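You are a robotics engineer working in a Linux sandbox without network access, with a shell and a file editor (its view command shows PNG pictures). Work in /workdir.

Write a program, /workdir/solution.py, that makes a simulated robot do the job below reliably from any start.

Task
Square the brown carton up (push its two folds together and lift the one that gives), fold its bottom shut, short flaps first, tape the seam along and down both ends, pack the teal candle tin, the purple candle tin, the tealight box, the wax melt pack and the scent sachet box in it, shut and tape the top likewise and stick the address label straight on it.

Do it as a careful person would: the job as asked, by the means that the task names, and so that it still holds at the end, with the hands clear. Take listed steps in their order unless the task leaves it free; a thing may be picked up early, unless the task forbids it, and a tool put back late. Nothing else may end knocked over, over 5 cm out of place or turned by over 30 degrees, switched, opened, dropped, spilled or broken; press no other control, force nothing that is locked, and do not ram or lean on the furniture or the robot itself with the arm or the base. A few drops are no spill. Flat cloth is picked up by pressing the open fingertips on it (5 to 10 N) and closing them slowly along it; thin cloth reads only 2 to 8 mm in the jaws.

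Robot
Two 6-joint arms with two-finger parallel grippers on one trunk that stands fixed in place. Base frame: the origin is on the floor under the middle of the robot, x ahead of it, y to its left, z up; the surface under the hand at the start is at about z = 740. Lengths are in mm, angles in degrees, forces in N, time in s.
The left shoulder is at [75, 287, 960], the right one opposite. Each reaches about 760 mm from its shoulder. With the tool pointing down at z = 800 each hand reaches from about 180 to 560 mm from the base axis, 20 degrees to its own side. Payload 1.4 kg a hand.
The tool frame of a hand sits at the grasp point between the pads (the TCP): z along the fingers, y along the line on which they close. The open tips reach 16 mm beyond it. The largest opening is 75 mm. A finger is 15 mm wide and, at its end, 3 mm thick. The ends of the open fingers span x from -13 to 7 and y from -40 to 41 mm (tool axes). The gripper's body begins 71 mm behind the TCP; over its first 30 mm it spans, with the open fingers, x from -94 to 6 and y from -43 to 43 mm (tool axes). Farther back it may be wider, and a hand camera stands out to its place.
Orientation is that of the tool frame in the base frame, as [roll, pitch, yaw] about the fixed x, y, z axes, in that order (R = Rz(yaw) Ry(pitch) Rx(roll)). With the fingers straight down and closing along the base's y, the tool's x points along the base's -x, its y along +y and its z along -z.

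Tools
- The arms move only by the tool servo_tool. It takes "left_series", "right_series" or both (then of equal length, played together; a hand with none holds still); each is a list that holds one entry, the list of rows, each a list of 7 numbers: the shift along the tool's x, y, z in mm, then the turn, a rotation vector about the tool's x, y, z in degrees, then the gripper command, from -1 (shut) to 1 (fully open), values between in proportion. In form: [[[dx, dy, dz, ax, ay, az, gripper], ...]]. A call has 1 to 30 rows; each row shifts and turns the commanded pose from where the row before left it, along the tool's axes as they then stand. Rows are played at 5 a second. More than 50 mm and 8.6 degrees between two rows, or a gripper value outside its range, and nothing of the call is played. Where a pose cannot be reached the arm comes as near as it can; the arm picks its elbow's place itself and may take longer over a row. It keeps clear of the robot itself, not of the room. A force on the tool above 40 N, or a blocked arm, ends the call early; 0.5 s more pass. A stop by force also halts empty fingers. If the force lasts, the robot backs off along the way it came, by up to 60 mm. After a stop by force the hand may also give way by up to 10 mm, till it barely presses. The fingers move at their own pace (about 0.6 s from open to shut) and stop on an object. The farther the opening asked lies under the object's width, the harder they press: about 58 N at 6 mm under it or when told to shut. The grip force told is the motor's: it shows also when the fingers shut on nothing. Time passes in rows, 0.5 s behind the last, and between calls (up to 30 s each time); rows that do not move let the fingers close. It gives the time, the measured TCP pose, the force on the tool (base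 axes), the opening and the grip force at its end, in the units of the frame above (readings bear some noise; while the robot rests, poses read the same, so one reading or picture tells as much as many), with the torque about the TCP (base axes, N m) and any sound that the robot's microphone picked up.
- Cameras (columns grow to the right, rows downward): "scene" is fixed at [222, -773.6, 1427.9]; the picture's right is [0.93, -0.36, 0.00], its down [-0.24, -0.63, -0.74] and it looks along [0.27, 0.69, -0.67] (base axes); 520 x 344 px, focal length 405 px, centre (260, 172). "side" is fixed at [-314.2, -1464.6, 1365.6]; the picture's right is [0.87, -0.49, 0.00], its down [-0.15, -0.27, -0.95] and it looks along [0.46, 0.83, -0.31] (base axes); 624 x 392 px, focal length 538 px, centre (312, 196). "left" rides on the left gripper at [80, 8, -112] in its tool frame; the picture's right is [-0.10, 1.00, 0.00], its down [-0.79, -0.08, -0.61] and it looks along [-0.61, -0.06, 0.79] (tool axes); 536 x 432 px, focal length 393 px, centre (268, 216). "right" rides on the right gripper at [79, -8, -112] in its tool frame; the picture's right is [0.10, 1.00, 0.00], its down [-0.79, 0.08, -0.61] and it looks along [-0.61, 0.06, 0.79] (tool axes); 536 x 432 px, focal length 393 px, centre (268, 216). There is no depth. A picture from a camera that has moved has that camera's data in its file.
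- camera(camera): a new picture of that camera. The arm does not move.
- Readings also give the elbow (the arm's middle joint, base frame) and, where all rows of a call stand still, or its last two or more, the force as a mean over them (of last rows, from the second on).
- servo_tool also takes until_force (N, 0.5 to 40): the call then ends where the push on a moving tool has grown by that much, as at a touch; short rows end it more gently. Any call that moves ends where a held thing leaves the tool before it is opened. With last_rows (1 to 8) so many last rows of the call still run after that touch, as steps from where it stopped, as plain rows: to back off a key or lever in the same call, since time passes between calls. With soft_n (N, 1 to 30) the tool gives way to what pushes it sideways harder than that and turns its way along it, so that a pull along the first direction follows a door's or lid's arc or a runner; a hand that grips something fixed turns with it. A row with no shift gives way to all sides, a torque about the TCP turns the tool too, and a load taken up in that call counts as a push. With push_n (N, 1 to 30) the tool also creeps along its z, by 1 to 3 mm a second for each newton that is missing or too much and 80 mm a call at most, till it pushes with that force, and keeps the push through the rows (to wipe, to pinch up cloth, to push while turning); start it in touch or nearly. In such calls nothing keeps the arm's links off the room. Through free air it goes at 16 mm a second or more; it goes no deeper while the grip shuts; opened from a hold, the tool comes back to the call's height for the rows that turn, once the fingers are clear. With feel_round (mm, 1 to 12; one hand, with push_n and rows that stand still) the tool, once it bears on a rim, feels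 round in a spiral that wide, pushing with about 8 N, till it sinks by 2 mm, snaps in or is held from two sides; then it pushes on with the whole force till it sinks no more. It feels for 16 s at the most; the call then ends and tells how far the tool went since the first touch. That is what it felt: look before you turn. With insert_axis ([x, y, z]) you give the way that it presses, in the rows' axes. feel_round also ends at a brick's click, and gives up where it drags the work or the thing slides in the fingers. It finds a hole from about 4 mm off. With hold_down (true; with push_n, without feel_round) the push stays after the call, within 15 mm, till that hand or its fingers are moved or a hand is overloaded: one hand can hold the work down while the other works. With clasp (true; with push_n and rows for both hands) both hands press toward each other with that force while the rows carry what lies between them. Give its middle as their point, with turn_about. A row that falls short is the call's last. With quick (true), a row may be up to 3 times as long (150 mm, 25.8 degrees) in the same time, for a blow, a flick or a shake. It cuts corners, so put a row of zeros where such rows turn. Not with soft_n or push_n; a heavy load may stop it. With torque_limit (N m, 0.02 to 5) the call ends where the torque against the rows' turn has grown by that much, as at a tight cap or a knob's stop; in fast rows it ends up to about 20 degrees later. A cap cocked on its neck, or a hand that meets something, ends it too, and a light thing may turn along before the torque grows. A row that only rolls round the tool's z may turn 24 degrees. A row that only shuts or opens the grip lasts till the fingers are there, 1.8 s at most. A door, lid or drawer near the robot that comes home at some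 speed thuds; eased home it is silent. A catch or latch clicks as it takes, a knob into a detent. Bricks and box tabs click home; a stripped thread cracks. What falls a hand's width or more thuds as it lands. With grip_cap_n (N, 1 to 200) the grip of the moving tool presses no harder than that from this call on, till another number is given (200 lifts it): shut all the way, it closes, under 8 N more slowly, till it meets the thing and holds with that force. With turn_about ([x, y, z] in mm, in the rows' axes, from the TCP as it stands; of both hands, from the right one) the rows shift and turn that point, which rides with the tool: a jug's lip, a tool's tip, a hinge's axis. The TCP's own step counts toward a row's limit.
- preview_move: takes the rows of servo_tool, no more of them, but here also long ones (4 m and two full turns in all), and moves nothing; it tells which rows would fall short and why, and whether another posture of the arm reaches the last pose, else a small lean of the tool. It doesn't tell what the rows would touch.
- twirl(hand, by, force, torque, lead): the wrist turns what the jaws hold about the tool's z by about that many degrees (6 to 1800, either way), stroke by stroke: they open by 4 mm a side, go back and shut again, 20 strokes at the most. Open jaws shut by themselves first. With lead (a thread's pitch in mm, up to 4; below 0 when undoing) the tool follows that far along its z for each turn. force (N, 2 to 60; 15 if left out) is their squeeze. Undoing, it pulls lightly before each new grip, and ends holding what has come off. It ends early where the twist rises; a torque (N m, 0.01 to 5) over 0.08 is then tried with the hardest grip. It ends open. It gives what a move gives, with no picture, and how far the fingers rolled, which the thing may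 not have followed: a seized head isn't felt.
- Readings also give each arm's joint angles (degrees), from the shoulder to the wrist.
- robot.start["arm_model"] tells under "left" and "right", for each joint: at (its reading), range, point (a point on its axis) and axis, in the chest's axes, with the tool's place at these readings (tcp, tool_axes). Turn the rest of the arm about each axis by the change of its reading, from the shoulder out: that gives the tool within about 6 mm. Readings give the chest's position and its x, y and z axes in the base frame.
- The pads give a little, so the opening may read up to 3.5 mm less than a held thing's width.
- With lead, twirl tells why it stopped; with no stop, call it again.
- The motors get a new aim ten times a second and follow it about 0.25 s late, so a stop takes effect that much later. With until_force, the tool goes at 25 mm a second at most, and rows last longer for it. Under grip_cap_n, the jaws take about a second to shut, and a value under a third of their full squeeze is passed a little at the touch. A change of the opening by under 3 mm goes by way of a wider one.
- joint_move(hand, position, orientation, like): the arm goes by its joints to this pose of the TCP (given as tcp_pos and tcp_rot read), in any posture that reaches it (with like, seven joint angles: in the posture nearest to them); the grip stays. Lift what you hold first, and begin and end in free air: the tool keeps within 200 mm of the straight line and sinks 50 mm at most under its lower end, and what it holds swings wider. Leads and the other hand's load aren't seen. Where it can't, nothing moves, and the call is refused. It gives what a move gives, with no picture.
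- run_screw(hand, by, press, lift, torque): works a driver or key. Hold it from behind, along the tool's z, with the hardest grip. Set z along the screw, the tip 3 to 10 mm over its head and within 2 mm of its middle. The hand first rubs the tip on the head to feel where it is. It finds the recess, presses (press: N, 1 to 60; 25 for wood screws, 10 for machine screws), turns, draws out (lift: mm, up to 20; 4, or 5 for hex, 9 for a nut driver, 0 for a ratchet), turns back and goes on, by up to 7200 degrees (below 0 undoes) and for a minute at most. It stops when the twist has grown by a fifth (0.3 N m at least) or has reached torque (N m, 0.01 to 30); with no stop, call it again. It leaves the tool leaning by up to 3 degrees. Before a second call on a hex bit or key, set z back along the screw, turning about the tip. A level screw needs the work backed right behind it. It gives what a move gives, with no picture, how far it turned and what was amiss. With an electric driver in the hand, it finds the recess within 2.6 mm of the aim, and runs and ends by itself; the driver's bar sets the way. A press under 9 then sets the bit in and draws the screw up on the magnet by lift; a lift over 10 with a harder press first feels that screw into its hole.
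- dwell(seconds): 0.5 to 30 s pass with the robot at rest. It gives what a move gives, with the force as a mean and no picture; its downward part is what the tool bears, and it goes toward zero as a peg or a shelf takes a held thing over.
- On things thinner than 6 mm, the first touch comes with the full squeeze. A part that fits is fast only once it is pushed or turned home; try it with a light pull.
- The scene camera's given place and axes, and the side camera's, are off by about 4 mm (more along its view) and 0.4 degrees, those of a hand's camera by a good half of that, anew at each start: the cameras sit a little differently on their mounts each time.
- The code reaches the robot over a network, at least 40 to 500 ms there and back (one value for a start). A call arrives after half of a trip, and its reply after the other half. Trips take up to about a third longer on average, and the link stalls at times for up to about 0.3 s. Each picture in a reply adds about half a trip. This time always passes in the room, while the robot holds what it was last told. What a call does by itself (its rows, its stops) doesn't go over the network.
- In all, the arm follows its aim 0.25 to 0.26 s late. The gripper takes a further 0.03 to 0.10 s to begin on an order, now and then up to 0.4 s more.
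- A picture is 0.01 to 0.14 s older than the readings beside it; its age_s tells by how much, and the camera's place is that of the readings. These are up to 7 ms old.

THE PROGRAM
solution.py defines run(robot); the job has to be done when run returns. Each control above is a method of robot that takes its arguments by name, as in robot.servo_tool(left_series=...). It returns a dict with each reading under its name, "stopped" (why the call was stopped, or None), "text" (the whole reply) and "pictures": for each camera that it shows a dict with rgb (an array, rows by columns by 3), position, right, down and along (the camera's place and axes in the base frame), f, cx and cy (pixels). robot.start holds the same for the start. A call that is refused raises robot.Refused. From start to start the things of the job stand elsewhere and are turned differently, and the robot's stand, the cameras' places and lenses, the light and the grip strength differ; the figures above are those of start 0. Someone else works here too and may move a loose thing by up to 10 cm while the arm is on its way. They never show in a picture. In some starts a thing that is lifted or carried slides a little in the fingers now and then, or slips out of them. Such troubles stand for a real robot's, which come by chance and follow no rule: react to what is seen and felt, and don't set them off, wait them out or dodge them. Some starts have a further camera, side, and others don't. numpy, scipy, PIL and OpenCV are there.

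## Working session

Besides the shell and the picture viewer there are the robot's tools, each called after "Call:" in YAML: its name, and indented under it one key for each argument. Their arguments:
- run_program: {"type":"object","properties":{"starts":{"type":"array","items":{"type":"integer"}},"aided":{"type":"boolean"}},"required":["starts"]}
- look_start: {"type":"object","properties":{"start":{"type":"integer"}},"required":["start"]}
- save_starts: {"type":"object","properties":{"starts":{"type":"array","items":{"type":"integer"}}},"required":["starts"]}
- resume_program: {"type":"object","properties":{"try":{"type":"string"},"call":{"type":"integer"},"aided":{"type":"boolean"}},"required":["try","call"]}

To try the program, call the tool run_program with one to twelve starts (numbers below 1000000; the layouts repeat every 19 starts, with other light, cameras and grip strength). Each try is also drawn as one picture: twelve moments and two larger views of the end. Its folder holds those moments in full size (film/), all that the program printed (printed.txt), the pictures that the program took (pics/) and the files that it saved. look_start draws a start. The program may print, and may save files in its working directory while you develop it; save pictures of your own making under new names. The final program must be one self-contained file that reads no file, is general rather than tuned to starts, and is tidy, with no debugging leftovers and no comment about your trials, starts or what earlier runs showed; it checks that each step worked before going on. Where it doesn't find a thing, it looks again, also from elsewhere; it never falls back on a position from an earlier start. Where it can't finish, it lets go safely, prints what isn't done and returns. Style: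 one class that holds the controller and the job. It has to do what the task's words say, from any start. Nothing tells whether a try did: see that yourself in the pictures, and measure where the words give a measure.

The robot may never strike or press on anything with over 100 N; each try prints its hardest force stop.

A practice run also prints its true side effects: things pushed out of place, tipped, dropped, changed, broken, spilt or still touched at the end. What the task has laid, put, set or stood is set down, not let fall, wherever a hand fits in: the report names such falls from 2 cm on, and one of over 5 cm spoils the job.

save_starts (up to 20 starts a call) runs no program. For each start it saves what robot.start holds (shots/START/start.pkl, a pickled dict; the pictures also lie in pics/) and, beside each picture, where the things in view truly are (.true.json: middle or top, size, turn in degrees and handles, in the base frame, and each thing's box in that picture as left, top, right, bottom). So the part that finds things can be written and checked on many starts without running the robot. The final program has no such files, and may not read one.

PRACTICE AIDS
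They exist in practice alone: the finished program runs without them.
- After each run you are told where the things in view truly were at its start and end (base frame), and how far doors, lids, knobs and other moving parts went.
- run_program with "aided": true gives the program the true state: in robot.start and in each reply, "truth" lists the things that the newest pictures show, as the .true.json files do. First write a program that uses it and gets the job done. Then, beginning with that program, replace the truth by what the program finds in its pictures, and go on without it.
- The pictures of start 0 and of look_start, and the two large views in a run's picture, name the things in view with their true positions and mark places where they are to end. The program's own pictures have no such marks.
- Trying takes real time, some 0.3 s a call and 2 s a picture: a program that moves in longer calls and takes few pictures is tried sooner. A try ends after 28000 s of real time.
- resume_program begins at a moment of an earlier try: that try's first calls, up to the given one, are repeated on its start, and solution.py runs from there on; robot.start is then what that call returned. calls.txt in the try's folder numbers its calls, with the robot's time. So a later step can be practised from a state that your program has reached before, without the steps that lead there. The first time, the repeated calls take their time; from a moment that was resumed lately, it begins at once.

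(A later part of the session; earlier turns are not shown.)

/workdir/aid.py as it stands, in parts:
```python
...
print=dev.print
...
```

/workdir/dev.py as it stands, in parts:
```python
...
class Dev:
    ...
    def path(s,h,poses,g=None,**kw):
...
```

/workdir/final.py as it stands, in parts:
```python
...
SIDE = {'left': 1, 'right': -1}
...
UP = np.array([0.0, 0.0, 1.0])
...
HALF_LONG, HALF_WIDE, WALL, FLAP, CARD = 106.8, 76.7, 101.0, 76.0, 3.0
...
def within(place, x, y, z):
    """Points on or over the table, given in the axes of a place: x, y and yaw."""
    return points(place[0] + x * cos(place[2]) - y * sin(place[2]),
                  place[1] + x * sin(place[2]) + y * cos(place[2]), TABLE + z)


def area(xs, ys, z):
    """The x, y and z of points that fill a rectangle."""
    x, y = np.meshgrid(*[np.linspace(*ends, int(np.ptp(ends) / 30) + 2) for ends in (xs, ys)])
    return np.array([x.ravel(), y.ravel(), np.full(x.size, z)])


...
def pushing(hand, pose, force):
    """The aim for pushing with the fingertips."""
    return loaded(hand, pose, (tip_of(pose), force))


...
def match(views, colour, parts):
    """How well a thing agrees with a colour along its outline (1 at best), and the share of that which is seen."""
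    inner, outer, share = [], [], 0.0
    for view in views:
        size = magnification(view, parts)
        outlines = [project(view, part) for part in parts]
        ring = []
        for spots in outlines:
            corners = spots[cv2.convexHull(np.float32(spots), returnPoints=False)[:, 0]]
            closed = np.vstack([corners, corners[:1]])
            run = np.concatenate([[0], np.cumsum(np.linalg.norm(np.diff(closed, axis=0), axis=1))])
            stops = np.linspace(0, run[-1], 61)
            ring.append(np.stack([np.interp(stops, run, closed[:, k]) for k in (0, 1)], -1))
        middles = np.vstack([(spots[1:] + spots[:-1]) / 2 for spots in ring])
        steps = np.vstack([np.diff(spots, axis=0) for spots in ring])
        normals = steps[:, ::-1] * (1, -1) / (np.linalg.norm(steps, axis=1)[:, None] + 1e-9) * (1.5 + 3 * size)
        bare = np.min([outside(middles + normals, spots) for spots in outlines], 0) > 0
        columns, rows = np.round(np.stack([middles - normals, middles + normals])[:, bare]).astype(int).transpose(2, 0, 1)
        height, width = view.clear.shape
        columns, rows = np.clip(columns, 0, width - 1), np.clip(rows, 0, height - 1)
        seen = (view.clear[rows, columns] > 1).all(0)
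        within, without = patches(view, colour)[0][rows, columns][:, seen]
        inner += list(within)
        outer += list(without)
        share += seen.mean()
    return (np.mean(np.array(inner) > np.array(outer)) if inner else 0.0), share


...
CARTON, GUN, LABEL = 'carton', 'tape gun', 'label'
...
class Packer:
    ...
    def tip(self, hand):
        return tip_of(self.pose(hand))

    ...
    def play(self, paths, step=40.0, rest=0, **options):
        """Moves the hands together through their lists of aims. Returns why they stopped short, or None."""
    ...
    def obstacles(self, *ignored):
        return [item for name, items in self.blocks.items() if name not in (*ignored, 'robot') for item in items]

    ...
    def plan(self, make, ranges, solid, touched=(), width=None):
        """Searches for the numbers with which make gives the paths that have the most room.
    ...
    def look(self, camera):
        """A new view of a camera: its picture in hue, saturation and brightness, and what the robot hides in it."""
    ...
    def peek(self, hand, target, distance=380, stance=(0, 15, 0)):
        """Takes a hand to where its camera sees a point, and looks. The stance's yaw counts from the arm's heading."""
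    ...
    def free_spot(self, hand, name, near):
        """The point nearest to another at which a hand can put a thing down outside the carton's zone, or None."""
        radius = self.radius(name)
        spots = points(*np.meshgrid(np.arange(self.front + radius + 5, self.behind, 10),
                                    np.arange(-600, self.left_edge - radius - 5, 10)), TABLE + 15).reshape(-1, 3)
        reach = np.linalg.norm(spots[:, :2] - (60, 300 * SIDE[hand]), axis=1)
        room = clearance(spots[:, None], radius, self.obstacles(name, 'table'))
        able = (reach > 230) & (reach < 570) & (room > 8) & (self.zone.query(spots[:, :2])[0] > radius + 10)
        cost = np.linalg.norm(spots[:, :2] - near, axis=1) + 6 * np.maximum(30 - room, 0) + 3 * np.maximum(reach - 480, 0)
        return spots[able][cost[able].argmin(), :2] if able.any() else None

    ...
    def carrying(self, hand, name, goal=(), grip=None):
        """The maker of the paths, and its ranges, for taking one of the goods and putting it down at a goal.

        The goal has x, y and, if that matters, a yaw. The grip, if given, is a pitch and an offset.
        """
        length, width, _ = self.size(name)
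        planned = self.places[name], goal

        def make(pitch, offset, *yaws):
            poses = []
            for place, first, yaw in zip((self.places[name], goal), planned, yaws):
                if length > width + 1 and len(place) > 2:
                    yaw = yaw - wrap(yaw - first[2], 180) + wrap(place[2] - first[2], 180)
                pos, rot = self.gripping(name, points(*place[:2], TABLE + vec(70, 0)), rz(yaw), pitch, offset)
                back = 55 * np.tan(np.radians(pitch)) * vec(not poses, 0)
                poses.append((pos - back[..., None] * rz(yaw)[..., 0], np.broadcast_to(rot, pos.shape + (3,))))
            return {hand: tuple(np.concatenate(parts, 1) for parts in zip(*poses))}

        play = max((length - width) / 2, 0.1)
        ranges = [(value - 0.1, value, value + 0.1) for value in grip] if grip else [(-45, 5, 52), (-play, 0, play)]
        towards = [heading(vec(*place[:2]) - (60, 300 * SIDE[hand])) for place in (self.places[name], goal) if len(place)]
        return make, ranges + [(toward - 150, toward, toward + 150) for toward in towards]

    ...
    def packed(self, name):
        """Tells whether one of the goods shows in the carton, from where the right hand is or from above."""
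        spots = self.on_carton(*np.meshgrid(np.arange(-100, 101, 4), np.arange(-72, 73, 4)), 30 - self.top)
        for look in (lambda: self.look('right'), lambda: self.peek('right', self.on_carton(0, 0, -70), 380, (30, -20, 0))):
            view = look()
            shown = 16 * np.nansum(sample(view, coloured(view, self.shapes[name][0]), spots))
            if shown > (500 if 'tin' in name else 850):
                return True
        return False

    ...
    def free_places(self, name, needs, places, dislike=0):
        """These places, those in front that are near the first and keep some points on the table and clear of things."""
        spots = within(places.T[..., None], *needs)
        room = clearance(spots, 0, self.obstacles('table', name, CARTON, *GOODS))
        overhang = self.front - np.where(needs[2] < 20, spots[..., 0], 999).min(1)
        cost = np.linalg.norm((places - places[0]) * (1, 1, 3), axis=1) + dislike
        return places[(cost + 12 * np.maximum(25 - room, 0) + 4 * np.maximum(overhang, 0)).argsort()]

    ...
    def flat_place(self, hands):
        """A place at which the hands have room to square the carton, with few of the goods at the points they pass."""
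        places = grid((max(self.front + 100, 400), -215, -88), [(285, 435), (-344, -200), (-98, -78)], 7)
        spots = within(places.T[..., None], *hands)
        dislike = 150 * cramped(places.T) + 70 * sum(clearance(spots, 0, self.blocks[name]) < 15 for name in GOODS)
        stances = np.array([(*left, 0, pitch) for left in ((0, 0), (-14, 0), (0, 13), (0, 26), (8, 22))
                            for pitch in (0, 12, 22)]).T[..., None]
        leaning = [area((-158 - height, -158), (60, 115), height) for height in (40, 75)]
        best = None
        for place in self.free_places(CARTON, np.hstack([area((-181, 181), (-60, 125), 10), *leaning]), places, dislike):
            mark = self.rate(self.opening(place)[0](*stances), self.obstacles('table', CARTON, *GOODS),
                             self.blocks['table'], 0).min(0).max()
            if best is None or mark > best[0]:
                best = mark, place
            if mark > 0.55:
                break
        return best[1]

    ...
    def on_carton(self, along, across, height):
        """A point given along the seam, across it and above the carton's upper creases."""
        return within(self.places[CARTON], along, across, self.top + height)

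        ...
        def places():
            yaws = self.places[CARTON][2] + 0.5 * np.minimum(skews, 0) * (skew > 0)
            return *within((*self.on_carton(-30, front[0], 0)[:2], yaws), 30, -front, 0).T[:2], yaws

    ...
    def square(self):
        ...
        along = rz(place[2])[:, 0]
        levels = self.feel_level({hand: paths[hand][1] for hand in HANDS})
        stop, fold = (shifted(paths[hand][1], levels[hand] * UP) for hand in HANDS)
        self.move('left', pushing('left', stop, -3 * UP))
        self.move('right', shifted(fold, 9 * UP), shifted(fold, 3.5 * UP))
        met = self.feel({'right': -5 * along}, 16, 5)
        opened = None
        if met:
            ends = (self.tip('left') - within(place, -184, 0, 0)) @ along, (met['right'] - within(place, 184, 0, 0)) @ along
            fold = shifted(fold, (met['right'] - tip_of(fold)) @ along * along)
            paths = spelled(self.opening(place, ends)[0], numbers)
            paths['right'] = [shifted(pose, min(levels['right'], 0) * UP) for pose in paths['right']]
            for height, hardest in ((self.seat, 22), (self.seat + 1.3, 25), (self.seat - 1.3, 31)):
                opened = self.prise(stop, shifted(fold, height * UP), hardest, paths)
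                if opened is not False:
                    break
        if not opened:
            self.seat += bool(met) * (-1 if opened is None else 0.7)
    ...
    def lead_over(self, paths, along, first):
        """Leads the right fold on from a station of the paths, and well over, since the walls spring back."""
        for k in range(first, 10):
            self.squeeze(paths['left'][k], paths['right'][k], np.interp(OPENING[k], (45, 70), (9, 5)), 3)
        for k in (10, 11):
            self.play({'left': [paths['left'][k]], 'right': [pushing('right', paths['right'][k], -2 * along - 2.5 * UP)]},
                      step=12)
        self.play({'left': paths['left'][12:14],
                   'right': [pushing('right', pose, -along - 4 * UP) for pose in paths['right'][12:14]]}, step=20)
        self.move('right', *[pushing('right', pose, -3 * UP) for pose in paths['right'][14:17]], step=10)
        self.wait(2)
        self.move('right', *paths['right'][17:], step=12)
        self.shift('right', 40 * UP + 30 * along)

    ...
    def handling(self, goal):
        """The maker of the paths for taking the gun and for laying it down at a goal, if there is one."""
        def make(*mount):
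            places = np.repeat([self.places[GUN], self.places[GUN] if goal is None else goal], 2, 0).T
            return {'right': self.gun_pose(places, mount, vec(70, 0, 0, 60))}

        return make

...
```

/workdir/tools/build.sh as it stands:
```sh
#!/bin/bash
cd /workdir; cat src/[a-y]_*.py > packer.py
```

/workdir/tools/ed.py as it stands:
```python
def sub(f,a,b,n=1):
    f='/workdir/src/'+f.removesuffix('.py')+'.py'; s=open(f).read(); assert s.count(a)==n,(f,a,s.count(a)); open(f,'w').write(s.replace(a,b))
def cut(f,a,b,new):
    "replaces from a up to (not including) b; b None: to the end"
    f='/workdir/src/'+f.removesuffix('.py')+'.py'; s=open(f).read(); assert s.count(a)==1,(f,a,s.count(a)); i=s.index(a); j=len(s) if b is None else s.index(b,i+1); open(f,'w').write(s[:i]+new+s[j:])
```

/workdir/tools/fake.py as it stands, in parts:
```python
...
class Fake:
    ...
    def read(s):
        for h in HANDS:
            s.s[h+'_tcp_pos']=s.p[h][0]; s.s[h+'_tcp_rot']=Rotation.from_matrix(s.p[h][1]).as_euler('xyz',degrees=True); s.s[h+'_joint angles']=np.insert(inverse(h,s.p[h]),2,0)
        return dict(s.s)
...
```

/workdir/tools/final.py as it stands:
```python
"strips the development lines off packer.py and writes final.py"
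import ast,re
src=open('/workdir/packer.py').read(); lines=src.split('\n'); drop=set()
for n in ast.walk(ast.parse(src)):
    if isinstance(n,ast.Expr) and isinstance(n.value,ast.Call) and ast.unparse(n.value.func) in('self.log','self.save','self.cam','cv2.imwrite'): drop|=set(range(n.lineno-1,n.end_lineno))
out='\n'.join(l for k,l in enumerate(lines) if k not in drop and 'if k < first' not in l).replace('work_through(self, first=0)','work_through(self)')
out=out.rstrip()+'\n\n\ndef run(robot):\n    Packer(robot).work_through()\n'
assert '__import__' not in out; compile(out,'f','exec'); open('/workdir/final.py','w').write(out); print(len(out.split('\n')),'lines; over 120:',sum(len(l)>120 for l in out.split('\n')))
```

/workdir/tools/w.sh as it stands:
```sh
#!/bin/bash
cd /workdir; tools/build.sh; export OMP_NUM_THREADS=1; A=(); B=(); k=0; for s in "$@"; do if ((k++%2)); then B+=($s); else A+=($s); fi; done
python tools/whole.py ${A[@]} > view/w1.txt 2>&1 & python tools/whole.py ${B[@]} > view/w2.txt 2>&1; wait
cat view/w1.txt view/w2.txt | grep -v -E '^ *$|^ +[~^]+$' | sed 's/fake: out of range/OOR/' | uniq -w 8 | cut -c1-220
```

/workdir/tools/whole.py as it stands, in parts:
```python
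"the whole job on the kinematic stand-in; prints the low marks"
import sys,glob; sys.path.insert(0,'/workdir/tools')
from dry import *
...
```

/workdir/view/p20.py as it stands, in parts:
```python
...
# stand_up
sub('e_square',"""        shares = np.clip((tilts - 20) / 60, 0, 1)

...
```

```bash
cd /workdir; cat src/f_carton.py
```

```text
    # Flaps

    def folding(self, short, ends, radii, asides, stances=STANCES, offset=0):
        """Takes the free hands to two opposite flaps. Returns their paths for folding them.

        For the left and the right flap there are the angle to which it goes and the finger's distance from its
        crease, or a first and a last one. asides is the range for where along the creases the hands push,
        the left one with an offset.
        """
        shares = np.concatenate([[0, 0], np.linspace(0, 1, 9)])
        inward = min(ends) >= 0
        gaps = vec(35, 20, *[4] * 9) * (1 if inward else -1)
        angles = np.outer(ends, shares)

        def make(aside, *stances):
            paths = {}
            for k, hand in enumerate(HANDS):
                outward = rz(self.places[CARTON][2] + 90 * short + 90 * SIDE[hand])
                flap = outward @ ry(-angles[k])
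                hinge = self.on_carton(0, 0, -4 * short) + outward[:, 0] * (HALF_LONG if short else HALF_WIDE)
                radius = np.interp(shares, (0.3, 1), np.broadcast_to(radii[k], 2))
                tips = hinge + radius[:, None] * flap[..., 2] + gaps[:, None] * flap[..., 0]
                tips[0] += (100 - radius[0]) * UP
                lean = outward @ ry(stances[6 + k] * (0.5 - shares) * (ends[k] > 0)) @ outward.T
                paths[hand] = at_tip(tips + (SIDE[hand] * aside[..., None] + offset * (k == 0)) * outward[:, 1],
                                     lean @ tool(*stances[3 * k:3 * k + 3]))
            return {hand: path for hand, path in paths.items() if hand not in self.holding}

        def touched():
            return standing_blocks(self.places[CARTON], self.top,
                                   *((tuple(angles), 0) if short else (90 * inward, tuple(angles[::-1]))))

        self.blocks[CARTON] = standing_blocks(self.places[CARTON], self.top, 90 * (inward and not short))
        return spelled(make, self.approach(CARTON, make, [asides, *stances] + [(-20, 10, 70)] * 2,
                                           lambda: self.obstacles(CARTON), touched, None))

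    def fold(self, paths, backer=None):
        """Folds flaps along their paths, or a long one while a hand backs the carton.

        Cuts the paths off where the hands got to. Tells how hard the flaps resisted on the way, and by how much
        the fingertips missed their ends, as they do when a flap jams and the carton gives way instead.
        """
        self.play({hand: path[1:3] for hand, path in paths.items()}, step=15)
        folders = {hand: path[3:] for hand, path in paths.items() if hand != backer}
        ends = {hand: tip_of(folders[hand][-1]) if hand in folders else self.tip(hand) for hand in HANDS}
        beside = {}
        if backer:
            inward = -SIDE[backer] * rz(self.places[CARTON][2])[:, 1]
            beside[backer] = [pushing(backer, pose, force * inward)
                              for pose, force in zip(paths[backer][3:], (4, 5.5, 5.5, 4.5, 3, 1.5, 0, 0))]
        efforts = self.follow(folders, 14, 0, beside)
        misses = [np.linalg.norm(ends[hand] - self.tip(hand)) for hand in HANDS]
        self.log('held', np.round(efforts, 1).T.tolist(), 'miss', np.round(misses))
        for path in paths.values():
            del path[3 + len(efforts):]
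        return np.array(efforts if len(efforts) > 6 else [[0, 0]]), sum(misses)

    def let_go(self, paths):
        self.play({hand: path[:0:-2] + path[:1] for hand, path in paths.items()}, step=15)
        self.holding -= set(paths)
        self.log('let go')

    def fold_short(self, pitches, ends, radii, asides, offset=0):
        """Folds the short flaps in and holds them for a while. Returns the hands' paths.

        The left hand is open. A long flap that leans in would bar the way; then both are bent out.
        """
        for _ in range(3):
            yaw = self.places[CARTON][2]
            self.grip.update(left=OPEN, right=0)
            paths = self.folding(True, ends, radii, asides,
                                 [(yaw - 1, yaw, yaw + 1), pitches, (-1, 0, 1), *STANCES[3:]], offset)
            left, right = self.fold(paths)[0].T
            if left[-1] > 3.2 and right[-3:].mean() > 1.5:
                self.wait(15)
                return paths
            self.let_go(paths)
            if len(paths['left']) < 7:
                self.flare()
        raise Failed('the short flaps could not be folded')

    def flare(self):
        """Bends both long flaps outward."""
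        self.grip.update(left=0, right=0)
        paths = self.folding(False, (-36, -36), (62, 62), (-30, 0, 30))
        self.fold(paths)
        self.let_go(paths)

    def fold_long(self, ends, radii, folded, asides=(-30, 10, 45)):
        """Folds one long flap while the other hand backs the carton. Then the long flaps are folded this far."""
        if not self.holding:
            self.grip['left'] = 0
        for least in (3.2, 2.6, 2.2):
            paths = self.folding(False, ends, radii, asides)
            efforts, miss = self.fold(paths, None if self.holding else HANDS[ends.index(0)])
            resistance = efforts[-5:].mean()
            self.wait(8 if resistance > least and miss < 36 else 0.5)
            self.let_go(paths)
            if miss >= 36:
                break
            if resistance > least:
                self.reshape((153, self.top, folded))
                return
        raise Failed('a long flap could not be folded')

    def shut_bottom(self):
        """Folds the short flaps so far in that they spring back to level, and the far long flap over them.

        The left hand pushes with two fingers, which keeps the loose walls square.
        """
        self.let_go(self.fold_short((0, 25, 60), (152, 165), (48, 48), (-15, 0, 15)))
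        self.fold_long((90, 0), (55, 18), (50, 0))

    def shut_top(self):
        """Folds the short flaps and the near long one over the goods.

        These leave the left short flap no room to be bent far in, so it is held till the near long flap is on it.
        The hand that holds it has its other finger behind the far wall, which backs the carton.
        """
        self.bring(self.work, 0.55 * self.top, 2)
        paths = self.fold_short((50, 65, 85), (100, 155), ((50, 36), (44, 48)), (-29, -28, -27), -37)
        self.grip['left'] = 60
        self.shift('left', -7 * rz(self.places[CARTON][2])[:, 1], step=2)
        self.holding.add('left')
        self.let_go({'right': paths.pop('right')})
        try:
            self.fold_long((0, 90), (0, 58), (0, 50), (35, 60, 80))
        finally:
            self.let_go(paths)

    # The tape gun

    def gun_pose(self, place, mount, height=0):
        """The pose in which a hand holds the gun that lies at a place.

        The mount tells where on the handle the hand grips, and its yaw and pitch against the gun.
        """
        along, yaw, pitch = mount
        return within(place, along, GUN_GRIP[1], GUN_HEIGHT + height), tool(place[2] + yaw, pitch)

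    def handling(self, goal):
        """The maker of the paths for taking the gun and for laying it down at a goal, if there is one."""
        def make(*mount):
            places = np.repeat([self.places[GUN], self.places[GUN] if goal is None else goal], 2, 0).T
            return {'right': self.gun_pose(places, mount, vec(70, 0, 0, 60))}

        return make

    def take_gun(self, mounts, goal=None):
        """Takes the gun with a mount from these ranges, so that it can be laid down at the goal."""
        self.mount = self.approach(GUN, self.handling(goal), mounts, lambda: self.obstacles('table', GUN),
                                   lambda: self.blocks['table'], 52, ['right'])
        if self.gun_home is None:
            self.gun_home = self.places[GUN]
        self.settle('right', self.gun_pose(self.places[GUN], self.mount, 50))
        self.descend('right', self.gun_pose(self.places[GUN], self.mount), 17)
        self.set_grip('right', 0, rest=2, grip_cap_n=200)
        self.log('gun', self.width('right'))
        if self.state['stopped'] or abs(self.width('right') - 22) > 2.5:
            raise Slipped
        grip, rot = vec(self.mount[0], *GUN_GRIP[1:]), tool(*self.mount[1:])
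        self.held['right'] = np.column_stack([(GUN_BALLS[:, :3] - grip) @ rot, GUN_BALLS[:, 3]])
        self.weight['right'] = (GUN_CENTRE - grip) @ rot
        del self.blocks[GUN]
        self.shift('right', 60 * UP, step=20)

    def lay_gun(self, place):
        """Lays the gun down at a place."""
        down = self.gun_pose(place, self.mount)
        self.settle_over('right', down, 30)
        self.move('right', down, step=10)
        self.held['right'] = self.weight['right'] = None
        self.move('right', down)
        self.set_grip('right', 52)
        self.shift('right', 70 * UP, step=20)
        self.note(GUN, place)

    def regain_gun(self):
        """Lets go of the carton, lays the gun down if the hand still has it, and finds it again."""
        if 'left' in self.holding:
            self.reshape((153, self.top, 50))
        self.holding.clear()
        self.free('left')
        self.park('left')
        if self.held['right'] is not None and self.width('right') > 5:
            self.free('right')
            self.lay_gun(self.places[GUN])
        self.held['right'] = self.weight['right'] = None
        self.set_grip('right', 52)
        self.free('right')
        self.seek(GUN)

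    def bring_gun(self, goal):
        """Lays the gun at a place, unless it is there. One that lies far out is drawn in, one askew turned in stages."""
        for tries in range(10):
            turned = wrap(goal[2] - self.places[GUN][2])
            if np.linalg.norm((goal - self.places[GUN])[:2]) < 22 + 2 * tries and abs(turned) < 5 + tries:
                return
            choices = [(goal, 0, 1), (goal, 180, 1)]
            if self.reach(GUN) < 480 or tries > 4:
                halfway = vec(*self.ready[:2], self.places[GUN][2] + np.clip(turned, -60, 60))
                choices += [(place, yaw, 25) for place in (goal, halfway) for yaw in (0, 180)]
            for place, yaw, play in choices:
                mounts = [(-125, -58, -57), (yaw - play, yaw, yaw + play), (-25, -10, 20) if yaw else (5, 15, 52)]
                if self.plan(self.handling(place), mounts, self.obstacles('table', GUN), self.blocks['table'], 52)[1] > -0.1:
                    break
            else:
                self.draw_in('right', GUN)
                continue
            try:
                self.take_gun(mounts, place)
                self.lay_gun(place)
                if not self.spot(GUN, [self.look('right')]):
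                    self.seek(GUN)
            except Slipped:
                self.regain_gun()
        raise Failed('the tape gun could not be laid in its place')

    def taping(self, along, height, lean, push=0, press=0):
        """The aim that has the gun's roller at this point of the seam, where it exerts these forces."""
        yaw = self.places[CARTON][2]
        rot = gun_rotation(yaw, lean) @ tool(*self.mount[1:])
        roller = self.on_carton(along, 0, height)
        pose = roller - rot @ self.roller, rot
        return loaded('right', pose, (roller, rz(yaw) @ vec(push, 0, -press))) if push or press else pose

    def align_roller(self):
        """Finds with the left camera where the roller truly is, by the tape that runs round it."""
        self.roller = (ROLLER - GUN_GRIP) @ tool(*self.mount[1:])
        self.travel('right', self.taping(150, 25, 0))
        for _ in range(3):
            self.settle('right', self.taping(145, 20, 0))
            view = self.look('left')
            pos, rot = self.pose('right')
            spots = points(*np.meshgrid(np.arange(-35, 6, 5), -12, np.arange(-70, 71), indexing='ij'))[:, 0]
            spots = pos + (self.roller + spots @ tool(*self.mount[1:])) @ rot.T
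            taped = np.nan_to_num(sample(view, coloured(view, 'tape'), spots), nan=0.4).mean(0)
            marks = np.convolve(taped, [-1] * 10 + [1] * 48 + [-1] * 10, 'same')
            off = marks.argmax() - 70.5
            self.log('roller', off, marks.max().round(1))
            if marks.max() < 15:
                raise Slipped
            self.roller += vec(0, 0, off) @ tool(*self.mount[1:])
            if abs(off) < 4:
                return

    def roll(self, *aim):
        """Leads the roller to an aim of taping and steers it back to the seam. Returns where it has got to."""
        if self.move('right', self.taping(*aim), step=8):
            raise Failed('the tape gun was stopped')
        axes = rz(self.places[CARTON][2])
        pos, rot = self.pose('right')
        along, across, height = (pos + rot @ self.roller - self.on_carton(0, 0, 0)) @ axes
        self.sag['right'] -= 0.4 * np.clip(across, -5, 5) * axes[:, 1]
        self.log('roll', vec(*aim).round(1), vec(along, across, height).round(), self.force('right') @ axes, self.state.get('heard', '')[:8])
        return along, height

    def heard(self, sound):
        return sound in self.state.get('heard', '')

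    def hold_flaps(self):
        """Presses both long flaps down with the left hand's open fingers."""
        def make(pitch, along):
            return {'left': at_tip(self.on_carton(along, 0, vec(75, 20, 3)), tool(self.places[CARTON][2], pitch))}

        numbers = self.approach(CARTON, make, [(37, 40, 43), (-65, -60, -50)], lambda: self.obstacles(CARTON),
                                lambda: [], OPEN)
        above, low, down = spelled(make, numbers)['left']
        self.settle('left', above)
        self.move('left', low, step=10)
        self.set_grip('left', 50)
        self.move('left', pushing('left', down, -6 * UP), pushing('left', down, -19 * UP), step=5)
        self.holding.add('left')
        self.reshape((153, self.top, 90))
        self.find_seam()
        self.log('down')
        return down

    def find_seam(self):
        """Corrects the carton's place by the line that the left camera sees between the pressed flaps."""
        view = self.look('left')
        along, across = np.arange(-90, 91, 6), np.arange(-30, 30.1, 0.5)
        shade = sample(view, view.hsv[..., 2], self.on_carton(along[:, None], across, CARD))
        lines = np.minimum(np.nan_to_num(np.abs(shade / ndimage.median_filter(shade, (1, 21)) - 1)), 0.15)
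        middles, slopes = np.meshgrid(np.arange(-20, 20.1, 0.5), np.arange(-0.1, 0.101, 0.005))
        columns = np.round(2 * (middles[..., None] + slopes[..., None] * along - across[0])).astype(int)
        marks = lines[np.arange(len(along)), columns].mean(-1)
        middle, slope = middles.flat[marks.argmax()], slopes.flat[marks.argmax()]
        self.log('seam', middle, np.degrees(slope).round(1), marks.max().round(3), np.median(marks).round(3))
        if marks.max() > 0.045:
            self.note(CARTON, vec(*self.on_carton(0, middle, 0)[:2], self.places[CARTON][2] + np.degrees(slope)))

    def hold_aside(self, down):
        """Takes the left hand out of the gun's way, to press on the carton beside the seam."""
        path = [self.taping(*row) for row in filled(TAPING, 2)]

        def make(along, *stance):
            pos, rot = at_tip(self.on_carton(along, 60, 3 + np.zeros(len(path))), tool(*stance))
            return {'left': (pos, rot), 'right': tuple(np.array(parts) + 0 * like for parts, like
                                                       in zip(zip(*path), (pos, rot)))}

        numbers, _ = self.plan(make, [(-85, -20, 50), (-110, -35, 30), (0, 25, 60), (-75, -30, 10)],
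                               self.obstacles(CARTON), self.blocks[CARTON], 0)
        aside = spelled(make, numbers)['left'][0]
        back = -rz(self.places[CARTON][2])[:, 0]
        self.move('left', down, shifted(down, 22 * UP + 5 * back), shifted(down, 42 * UP + 30 * back), step=10)
        self.gather({'left': shifted(aside, 30 * UP)})
        self.move('left', aside, pushing('left', aside, -12 * UP), pushing('left', aside, -25 * UP), step=8)
        return aside

    def tape_up(self):
        """Lays the tape up the right end and over its edge. Returns the height at which the roller runs on the top.

        The push is eased at the edge, where the soft arm would else shoot on over the top.
        """
        low = max(-68, 43 - self.top)
        self.settle('right', self.taping(145, low, 0), step=15)
        self.roll(125, low, 0, -1)
        wall = self.roll(120, low, 0, -2.5)[0]
        for height in (low, -44, -21):
            self.roll(wall - 3, height, 0, -5.5)
        for height in (-21, *range(-10, 35, 4)):
            along, level = self.roll(wall, height, 0, -2.3)
            if along < wall - 14:
                break
        level = self.roll(along, level, 3, 0, 6)[1]
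        for lift in (0, 4, 8):
            along, height = self.roll(45, level + lift, 12, 0, 6.5)
            if along < 65:
                return height
        raise Failed('the tape gun did not get over the edge')

    def tape_down(self, level):
        """Lays the tape along the top and down the left end, and tilts the gun till its blade cuts it."""
        for along, _, lean in filled(TAPING[:4], 2)[1:]:
            level = self.roll(along, level, lean, 0, 6.5)[1]
        for along in range(-95, -165, -5):
            wall, height = self.roll(along, level, lean, 0, 6.5)
            if height < level - 5.5:
                break
        self.roll(wall + 3, level - 27, lean)
        wall = self.roll(along - 9, level - 27, lean, 2)[0]
        push = 5.5
        for aim in np.linspace(level - 28, level - 76, 4):
            wall, height = self.roll(wall, aim, lean, push)
            if height > aim + 20:
                self.roll(wall - 12, aim, lean)
                wall, height = self.roll(wall - 3, aim, lean, push)
            if wall > along + 30:
                raise Failed('the tape gun did not get down the left end')
            push += 0.6 * (not self.heard('rip'))
        for lean, lift in ((56, 0), (50, 0), (44, 0), (38, 0), (35, 5), (32, 10), (27, 17)):
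            self.roll(wall, aim + lift, lean, push)
            if self.heard('snap'):
                break
        self.move('right', self.taping(wall - 30, aim + 10, 45), step=12)

    def tape(self):
        """Tapes the seam and both its ends, while the left hand holds the carton."""
        down = self.hold_flaps()
        self.take_gun([(-43, -42, -41), (179, 180, 181), (-16, -15, -14)])
        self.align_roller()
        level = self.tape_up()
        self.holding.add('right')
        aside = self.hold_aside(down)
        self.tape_down(level)
        self.move('left', aside, shifted(aside, 40 * UP), step=15)
        self.holding.clear()
        self.log('taped')
        self.park('left')
        self.lay_gun(self.places[GUN])

    def contrasts(self, ends=False):
        """How much stronger and redder the colour is where the tape belongs than beside it: on top, and on the ends."""
        across, depths = np.arange(-57, 58, 3), np.arange(12, 37, 4)[:, None]
        left = self.peek('left', self.on_carton(-HALF_LONG * ends, 0, -20), 330, (0, 35, 0))
        self.park('left')
        scene = self.look('scene')
        parts = [(self.on_carton(np.arange(-90, 91, 15)[:, None], across, CARD), (scene, left))]
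        if ends:
            right = self.peek('right', self.on_carton(HALF_LONG, 0, -20), 330, (100, 20, 0))
            parts += [(self.on_carton(HALF_LONG, across, -depths), (scene, right)),
                      (self.on_carton(-HALF_LONG, across, -depths), (left,))]
        contrasts = []
        for spots, views in parts:
            strengths = np.ma.masked_invalid([sample(view, view.hsv @ (-0.04, 1, 0), spots) for view in views])
            contrast = strengths[..., abs(across) < 16].mean(-1) - strengths[..., abs(across) > 35].mean(-1)
            contrasts.append(contrast.max(0).filled(0.2))
        self.log('tape contrast', *[str(np.int32(100 * contrast)) for contrast in contrasts])
        return contrasts

    def taped(self):
        """Tells whether the tape shows all along the seam and down both ends."""
        self.locate()
        return np.concatenate(self.contrasts(True)).min() > 0.08
```

```bash
cd /workdir; python3 - <<'E'
import sys; sys.path.insert(0,'/workdir/tools')
from ed import *
sub('a_sight',"""        columns, rows = np.round(np.stack([middles - normals, middles + normals])[:, bare]).astype(int).transpose(2, 0, 1)
""","""        pairs = np.stack([middles - normals, middles + normals])[:, bare]
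        columns, rows = np.round(pairs).astype(int).transpose(2, 0, 1)
""")
sub('d_goods',"""        cost = np.linalg.norm(spots[:, :2] - near, axis=1) + 6 * np.maximum(30 - room, 0) + 3 * np.maximum(reach - 480, 0)
""","""        cost = (np.linalg.norm(spots[:, :2] - near, axis=1) + 6 * np.maximum(30 - room, 0)
                + 3 * np.maximum(reach - 480, 0))
""")
sub('d_goods',"""(60, 300 * SIDE[hand])) for place in (self.places[name], goal) if len(place)]""","""(60, 300 * SIDE[hand]))
                   for place in (self.places[name], goal) if len(place)]""")
sub('d_goods',"""        for look in (lambda: self.look('right'), lambda: self.peek('right', self.on_carton(0, 0, -70), 380, (30, -20, 0))):
            view = look()
""","""        for above in (False, True):
            view = self.peek('right', self.on_carton(0, 0, -70), 380, (30, -20, 0)) if above else self.look('right')
""")
sub('e_square',"These places, those in front that are near the first and keep some points on the table and clear of things.","Sorts places: in front those near the first that keep some points on the table and clear of things.")
sub('e_square',"""        for place in self.free_places(CARTON, np.hstack([area((-181, 181), (-60, 125), 10), *leaning]), places, dislike):
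""","""        taken_up = np.hstack([area((-181, 181), (-60, 125), 10), *leaning])
        for place in self.free_places(CARTON, taken_up, places, dislike):
""")
sub('e_square',"""            ends = (self.tip('left') - within(place, -184, 0, 0)) @ along, (met['right'] - within(place, 184, 0, 0)) @ along
""","""            ends = ((self.tip('left') - within(place, -184, 0, 0)) @ along,
                    (met['right'] - within(place, 184, 0, 0)) @ along)
""")
sub('e_square',"""            self.play({'left': [paths['left'][k]], 'right': [pushing('right', paths['right'][k], -2 * along - 2.5 * UP)]},
                      step=12)
""","""            self.play({'left': [paths['left'][k]],
                       'right': [pushing('right', paths['right'][k], -2 * along - 2.5 * UP)]}, step=12)
""")
sub('f_carton',"Lays the gun at a place, unless it is there. One that lies far out is drawn in, one askew turned in stages.","Lays the gun at a place, unless it is there. One far out is drawn in, one askew is turned in stages.")
sub('f_carton',"""                if self.plan(self.handling(place), mounts, self.obstacles('table', GUN), self.blocks['table'], 52)[1] > -0.1:
""","""                _, mark = self.plan(self.handling(place), mounts, self.obstacles('table', GUN),
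                                    self.blocks['table'], 52)
                if mark > -0.1:
""")
E
tools/build.sh; python3 tools/final.py; python3 - <<'E'
import ast,re
src=open('/workdir/final.py').read(); t=ast.parse(src)
words=re.findall(r'\w+',src)
from collections import Counter
c=Counter(words)
for n in ast.walk(t):
    if isinstance(n,(ast.FunctionDef,ast.ClassDef)) and c[n.name]<2: print('unused def',n.name)
    if isinstance(n,ast.FunctionDef):
        st={m.id for m in ast.walk(n) if isinstance(m,ast.Name) and isinstance(m.ctx,ast.Store)}|{a.arg for a in n.args.args}
        ld={m.id for m in ast.walk(n) if isinstance(m,ast.Name) and isinstance(m.ctx,ast.Load)}
        u=st-ld-{'_','self'}
        if u: print('unused in',n.name,u)
for n in t.body:
    if isinstance(n,ast.Assign):
        for m in ast.walk(n):
            if isinstance(m,ast.Name) and isinstance(m.ctx,ast.Store) and c[m.id]<2: print('unused const',m.id)
    if isinstance(n,(ast.Import,ast.ImportFrom)):
        for a in n.names:
            if c[a.asname or a.name]<2: print('unused import',a.name)
attrs=Counter(m.attr for m in ast.walk(t) if isinstance(m,ast.Attribute) and isinstance(m.value,ast.Name) and m.value.id=='self' and isinstance(m.ctx,ast.Load))
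stored={m.attr for m in ast.walk(t) if isinstance(m,ast.Attribute) and isinstance(m.value,ast.Name) and m.value.id=='self' and isinstance(m.ctx,ast.Store)}
defs={n.name for n in ast.walk(t) if isinstance(n,ast.FunctionDef)}
print('undefined attrs',set(attrs)-stored-defs,'never read',stored-set(attrs))
E
head -60 final.py; grep -n "#" final.py | sed -n 20,80p; cat tools/aid.py aid.py 2>/dev/null | head -120
```

```text
2568 lines; over 120: 0
unused def __init__
unused const OTHER
unused const WALL
undefined attrs set() never read set()
"""Squares a flat carton, shuts and tapes its bottom, packs it, shuts and tapes its top and labels it.

Lengths are in mm, angles in degrees and forces in N, in the robot's base frame.
A pose is a pair (position, rotation matrix).
"""
import re
from types import SimpleNamespace

import cv2
import numpy as np
from scipy import ndimage
from scipy.spatial import cKDTree
from scipy.spatial.transform import Rotation

HANDS = ('left', 'right')
SIDE = {'left': 1, 'right': -1}
OTHER = {'left': 'right', 'right': 'left'}
TABLE = 740.0
UP = np.array([0.0, 0.0, 1.0])

# The arms
JOINT_LOW = np.array([-148, -88, 14, -88, 2, -118.0])
JOINT_HIGH = np.array([173, 118, 160, 88, 178, 118.0])
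STIFFNESS = np.array([340, 370, 350, 17, 13, 10.0])      # N m / rad
LEVER = np.array([7, 7, 6, 4, 3, 2.0])                   # about how far a degree moves the hand
ARM_GAP, BODY_GAP = 12.0, 4.0                            # the arms come no nearer to each other and to the body
BODY = [((35, 0, 835), (125, 435, 25)), ((-50, 0, 1300), (30, 30, 450)),     # boxes: centre and half size
        ((60, 300, 900), (45, 45, 50)), ((60, -300, 900), (45, 45, 50))]
ARM_SPREAD = [0.4, 0.8, 1.0, 2, 2, 3, 0.6, 0.6, 1.5, 2, 2, 2]     # how far joints and tool are apt to be off
SCENE_SPREAD = [0.4, 0.4, 0.4, 4, 4, 8]
FLANGE = np.array([[0, 0, 1.0], [0, 1, 0], [-1, 0, 0]])
DOWN = np.diag([-1.0, 1, -1])
TIP = 16.0                                               # fingertips beyond the TCP
OPEN = 75.0
CAMERA = np.array([80.0, 0, -112])                       # a hand's camera, in tool axes
SIGHT = np.array([-0.47, 0, 0.88])                       # and the line of sight that is freest of the fingers

# Balls that fill a hand, in tool axes: x, y, z, radius. A finger's y counts from its pad.
FINGER = np.array([[-3, 1, 11, 5], [-5, 2, 0, 6], [-6, 3, -14, 7], [-21, 2, -14, 6],
                   [-6, 6, -30, 9], [-27, 5, -30, 9], [-45, 4, -37, 6], [-7, 12, -53, 13],
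                   [-33, 12, -53, 13], [-60, 11, -55, 11], [-85, 10, -60, 10.0]])
PALM = np.array([[x, y, -80, 12] for x in (-83, -57, -31, -6) for y in (-33, 0, 33)]
                + [[-44, 0, z, 30] for z in (-110, -140, -170)]
                + [[x, 0, -123, 7] for x in (10, 35, 60)] + [[92, 0, -120, 19.0]])
BEHIND = 42                                              # the last balls of a hull, behind the fingers' ends

# How the left and the right hand may stand when their fingertips push: yaw, pitch and roll
STANCES = [(-110, -20, 90), (-25, 10, 60), (-60, -15, 50), (-90, 0, 110), (-25, 10, 60), (-50, 15, 60)]

# The carton: half its length and width between the creases, a wall's height and a flap's length
HALF_LONG, HALF_WIDE, WALL, FLAP, CARD = 106.8, 76.7, 101.0, 76.0, 3.0
# The angles through which its right wall is led to square it
OPENING = np.array([0, 0, 20, 30, 45, 60, 70, 80, 90, 100, 105, 112, 112, 115, 125, 135, 145, 120, 100, 80.0])
# Its forms: the span across it, the height of its walls and how far the long flaps on top of them are folded
TUBE, UPENDED, SEALED = (253, 153, 90), (153, 177, 0), (153, 179, 90)
LYING, UPRIGHT = (180, 153, 90), (153, 104, 0)
# Clasped on this way, across it and over the table, the sealed carton swings on to its side
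TIPPING = [(-55, 114), (-50, 138), (-38, 162), (-20, 186), (23, 186), (23, 165), (23, 146), (23, 131)]

# The tape gun, in its own axes (x from handle to nose, z off its side plate)
73:LABEL_HEIGHT = 75.0                                      # over the table, on its feeder
75:# Hue, saturation and brightness, where the table is grey with a brightness of 1
596:# Each thing's colour and its convex parts
606:# The goods, when they lie on another side
610:# The room that things take up, where that is more than their colour shows
615:# The goods' slots: along and across the carton, over the table, and the hand's yaw and roll there.
616:# They leave room for the right short flap to swing down, so the flat goods lie on the others.
619:# How far the hand swerves above a slot to pass the goods beside it: along, across and in roll
621:# The pitch and the offset of the grips with which the hand gets them there
670:    # Readings
724:    # Motion
990:    # Sight
1221:    # The goods
1491:    # Making the carton up
1915:    # Flaps
2043:    # The tape gun
2304:    # The label
2421:    # The job
"development wrapper: truth, logging, saved state"
import sys,os,builtins,pickle,traceback,time
sys.path.insert(0,'/workdir')
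from packer import *
import packer,dev
from dev import f0,f1,ypr
np.set_printoptions(precision=1,suppress=True,linewidth=170)
print=dev.print
def draw(v,sets,colour=(0,255,0)):
    im=v.rgb[:,:,::-1].copy(); im[v.clear==0]//=2
    for parts in sets:
        for part in parts:
            if ((part-v.camera[0])@v.camera[1])[:,2].min()>10: cv2.polylines(im,[cv2.convexHull(np.int32(np.round(project(v,part)*16)))],True,colour,1,cv2.LINE_AA,4)
    return im[::-1,::-1].copy() if v.name in HANDS else im
def near(r):
    H=[]
    for h in HANDS:
        pose=(vec(*r[h+'_tcp_pos']),Rotation.from_euler('xyz',r[h+'_tcp_rot'],degrees=True).as_matrix()); H.append(hull(h,inverse(h,pose),r[h+'_grip_width']))
    (a,ra),(b,rb)=H; D=np.linalg.norm(a[:,None]-b,axis=-1)-ra[:,None]-rb; i,j=np.unravel_index(D.argmin(),D.shape)
    open('/workdir/view/meets.txt','a').write(repr([r[h+k] for h in HANDS for k in('_tcp_pos','_tcp_rot','_grip_width')])+'\n')
    return f'gap {D.min():.0f} balls {i-len(a)},{j-len(b)}'
WALL_T={}; CPU0=[0]; CAP=[2350]
class Capped(BaseException): pass
class Aid(Packer):
    def __init__(s,robot):
        s.T={}; s.calls=0; s.views=[]; s.seen=[]
        class R:
            start=robot.start; Refused=robot.Refused
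            def __getattr__(_,k):
                def f(**kw):
                    t=time.time(); r=getattr(robot,k)(**kw); s.calls+=1; s.keep(r); kk=k[:3]+('F' if 'until_force' in kw else ''); w=WALL_T.setdefault(kk,[0,0,0]); w[0]+=1; w[1]+=time.time()-t; w[2]+=max([len(v[0]) for n,v in kw.items() if 'series' in n]+[5*kw.get('seconds',0)])
                    if r.get('time_s',0)>CAP[0]: print('CAPPED'); raise Capped
                    if k=='camera': s.pic=r['pictures'][kw['camera']]
                    if r.get('stopped'): print('  STOP',s.calls,r['stopped'])
                    for kk,v in r.items():
                        if 'out of reach' in kk: print('  !!',s.calls,kk[:5],v[:90],near(r) if 'other arm' in v else '')
                        if 'heard' in kk and 'rip' not in v: print('  sound',s.calls,v)
                    return r
                return f
        super().__init__(R()); s.keep(robot.start)
    def keep(s,r):
        if r.get('truth'):
            s.seen=r['truth']
            for t in r['truth']:
                n=t['name']
                if n=='candle tin':
                    d=[(np.linalg.norm(np.subtract(s.T[k]['centre'],t['centre']))+abs(wrap(s.T[k]['yaw']-t['yaw']))*.2 if k in s.T else 45,k) for k in('tin0','tin1')]; n=min(d)[1]
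                s.T[n]=t
    def cam(s,c):
        try: return s.robot.camera(camera=c)
        except s.robot.Refused: pass
    def look(s,c):
        v=super().look(c); v.rgb=s.pic['rgb']; v.call=s.calls; return v
    def dump(s,tag):
        "pickles the views taken since the last dump"
        for v in s.views: v.patches={}
        pickle.dump((s.views,s.fields()),open(f'{tag}.views','wb')); s.views=[]
    def fields(s): return {k:v for k,v in s.__dict__.items() if k not in('robot','views','pic')}
    def save(s,tag):
        pickle.dump(s.fields(),open(f'{tag}.state','wb')); print('#####',tag,'call',s.calls,'t',s.state['time_s'],'wall',*[f'{k}:{v[0]}/{v[2]:.0f}/{v[1]:.0f}s' for k,v in WALL_T.items()],f'cpu {time.process_time()-CPU0[0]:.0f}s'); WALL_T.clear(); CPU0[0]=time.process_time()
    def load(s,path): s.__dict__.update(pickle.load(open('/workdir/runs/'+path+'.state','rb')))
    def tr(s):
        o=[]
        W={t['name'].split()[2]:t for t in s.seen if t['name'].endswith(' wall')}
        if VERB[0] and W and not any(t['name']=='brown carton' for t in s.seen):
            n,t=list(W.items())[0]; o.append(f"{n}{f0(t['centre'])}a{np.degrees(np.arcsin(abs(t['axis'][2]))):.0f}")
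        for t in s.seen:
            n=t['name']
            if n=='brown carton': o.append(f"C{f0(t['centre'])}y{t['yaw']:.0f}t{t['tilt']}")
            elif GOODSLOG[0] and n in('candle tin',TEALIGHTS,WAX,SACHET) and CARTON in s.places and np.linalg.norm(t['centre'][:2]-s.places[CARTON][:2])<130:
                C=s.T.get('brown carton inside'); pl=vec(*C['top'][:2],C['yaw']) if C else s.places[CARTON]
                o.append(n[0]+f0((vec(*t['centre'])-within(pl,0,0,0))@rz(pl[2]))+f"y{wrap(t['yaw']-pl[2],180):.0f}t{t.get('tilt')}")
            elif n=='address label' and 800<t['centre'][2]<819 and np.abs(s.__dict__.setdefault('lab0',t['centre'])-vec(*t['centre'])).max()>3: o.append(f"FEEDER{f0(vec(*t['centre'])-s.lab0)}")
            elif n=='address label' and LABELLOG[0] and t['centre'][2]>820: o.append(f"A{f0(t['centre'])}y{t['yaw']:.0f}t{t.get('tilt')}")
            elif n=='red tape gun' and t['centre'][2]>775: o.append(f"G{f0(t['centre'])}t{t['tilt']}")
            elif 'moves' in t and 'carton' in n and abs(t['now'])>3: o.append(''.join(w[0] for w in n.replace('back','k').split()[2:])+f"={t['now']:.0f}")
        return ' '.join(sorted(o))
    def log(s,tag,*a):
        print(s.calls,tag,*a,*[h[0].upper()+f0(s.tip(h))+f0(s.force(h)) for h in HANDS if abs(s.tip(h)[1])<540 or s.tip(h)[0]>130],s.tr())
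def main(f):
    def run(robot):
        try: f(robot)
        except Exception: print(traceback.format_exc(limit=-5)); builtins.print('EXC')
        except Capped: builtins.print('CAPPED')
    return run
def why(p,hand,path,solid,touched=(),width=None,other=None):
    q=inverse(hand,(np.array([x[0] for x in path]),np.array([x[1] for x in path]))); c,r=p.hull(hand,q,width)
    o=[f'{hand} slack {slack(q).min():.0f}@{slack(q).argmin()} q{q[slack(q).argmin()].round()}']
    names={id(b):n for n,B in p.blocks.items() for b in B}
    for nm,B,k0 in (('solid',solid,0),('touched',touched,len(r)-BEHIND)):
        if not len(B) or np.isnan(q).any(): continue
        D=np.array([[clearance(c[:,k:k+1],r[k:k+1],[b]) for k in range(k0,len(r))] for b in B]); i=np.unravel_index(D.argmin(),D.shape)
        o.append(f'{nm} {D.min():.0f} {names.get(id(B[i[0]]),i[0])} ball {i[1]+k0-len(r)} moment {i[2]}')
    q2=p.joints(OTHER[hand])[None] if other is None else inverse(OTHER[hand],(np.array([x[0] for x in other]),np.array([x[1] for x in other])))
    g=spacing((c,r),p.hull(OTHER[hand],q2,None if other is None else width)); o.append(f'gap {g.min():.0f}@{g.argmin()}')
    return '; '.join(o)
def _plan(s,make,ranges,solid,touched=(),width=None,*a,**k):
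    t=time.process_time(); x,mark=Packer.plan(s,make,ranges,solid,touched,width,*a,**k); who=make.__qualname__.split('.')[1]
    if who=='opening' and not hasattr(s,'zone'): return x,mark
    if who not in('peek','carrying') or mark<0.6: print(s.calls,'plan',who,f'{mark:.2f}',x.round(),f'{time.process_time()-t:.1f}s')
    if mark<0.4:
        paths=spelled(make,x)
        for h in paths: print('    why',why(s,h,paths[h],solid,touched,width,paths.get(OTHER[h])))
    return x,mark
Aid.plan=_plan
def _spot(s,name,views,*a):
    b=s.places.get(name); ok=Packer.spot(s,name,views,*a); c,parts=s.shapes[name]
    if ok:
        pl=s.places[name]; a,sh=match(views,c,placed(parts,pl))
        print(s.calls,'spot',name,f0(pl),'moved',None if b is None else f0(pl-b),f'{a:.2f} {sh:.2f}','err',s.err(name))
    else: print(s.calls,'spot',name,'FAILED')
    for v in views:
        if hasattr(v,'rgb'): cv2.imwrite(f'v{v.call:03d}_{v.name}.jpg',draw(v,[placed(parts,s.places[name])] if name in s.places else []))
    return ok
Aid.spot=_spot
def _err(s,name):
    pl=s.places[name]
    if 'tin' in name: T=[t for k,t in s.T.items() if k.startswith('tin')]; t=min(T,key=lambda t:np.linalg.norm(t['centre'][:2]-pl[:2])) if T else None
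    else: t=s.T.get({CARTON:'brown carton',GUN:'red tape gun',LABEL:'address label'}.get(name,name))
    if t is None: return None
```

```bash
cd /workdir; grep -n "WALL\b" src/*.py aid.py tools/*.py | grep -v WALL_T | cut -c1-140; python3 - <<'E'
import sys; sys.path.insert(0,'/workdir/tools')
from ed import *
sub('a_head',"OTHER = {'left': 'right', 'right': 'left'}\n","")
sub('a_head',"HALF_LONG, HALF_WIDE, WALL, FLAP, CARD = 106.8, 76.7, 101.0, 76.0, 3.0","HALF_LONG, HALF_WIDE, FLAP, CARD = 106.8, 76.7, 76.0, 3.0")
sub('a_head',"between the creases, a wall's height and a flap's length","between the creases, a flap's length and the card's thickness")
E
AID=$(ls aid.py tools/aid.py 2>/dev/null | head -1); sed -i "s/^WALL_T={}/OTHER={'left':'right','right':'left'}; WALL_T={}/" $AID
tools/build.sh; python3 tools/final.py; cp solution.py /tmp/solution_dev115.py; cp final.py solution.py; cp final.py /tmp/final_B.py; python3 -c "import solution; print(solution.run)"; tools/w.sh 104 110 | grep -v slack | head; tail -32 solution.py
```

```text
src/a_head.py:51:HALF_LONG, HALF_WIDE, WALL, FLAP, CARD = 106.8, 76.7, 101.0, 76.0, 3.0
2567 lines; over 120: 0
<function run at 0x7fec3c4774c0>
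The job is done.
104 flat [ 435. -200.  -95.] work [ 400. -160.  -56.] final [ 435. -200.  -64.] 26s
   |square |upend folding:0.37 |far |shut |tape |upright |goods |end
The job is done.
110 flat [ 360. -344.  -98.] work [ 405. -200.  -62.] final [ 425. -220.  -62.] 24s
   |square stand_up:-0.03 
 |upend folding:0.41 |far |shut |tape |upright |goods |near2 |shut2 hold_aside:0.46 |tape2 |laid |label |gun

    def work_through(self):
        """Does the steps in their order, each with up to three attempts."""
        steps = [('find the things', self.prepare),
                 ('square the carton', self.square_up),
                 ('upend it', self.upend),
                 ("fold the bottom's short flaps and far flap", self.shut_bottom),
                 ("fold the bottom's near flap", self.fold_long, (0, 90), (-6, 55), 50),
                 ('tape the bottom', lambda: self.seal(self.work)),
                 ('stand the carton upright', self.right_way_up),
                 *((f'pack the {name}', self.pack, name) for name in GOODS),
                 ("fold the top's short flaps and near flap", self.shut_top),
                 ("fold the top's far flap", self.fold_long, (90, 0), (55, -6), 50),
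                 ('tape the top', lambda: self.seal(self.final)),
                 ('lay the label on', self.stick_label),
                 ('press it down straight', self.smooth_label),
                 ('put the tape gun back', self.tidy_up)]
        for k, (_, *step) in enumerate(steps):
            for _ in range(3):
                trouble = self.attempt(*step)
                if not trouble:
                    break
                self.attempt(self.back_off)
            else:
                self.attempt(self.tidy_up)
                print(f'Gave up: {trouble}. Not done:', '; '.join(what for what, *_ in steps[k:]))
                return
        print('The job is done.')


def run(robot):
    Packer(robot).work_through()
```

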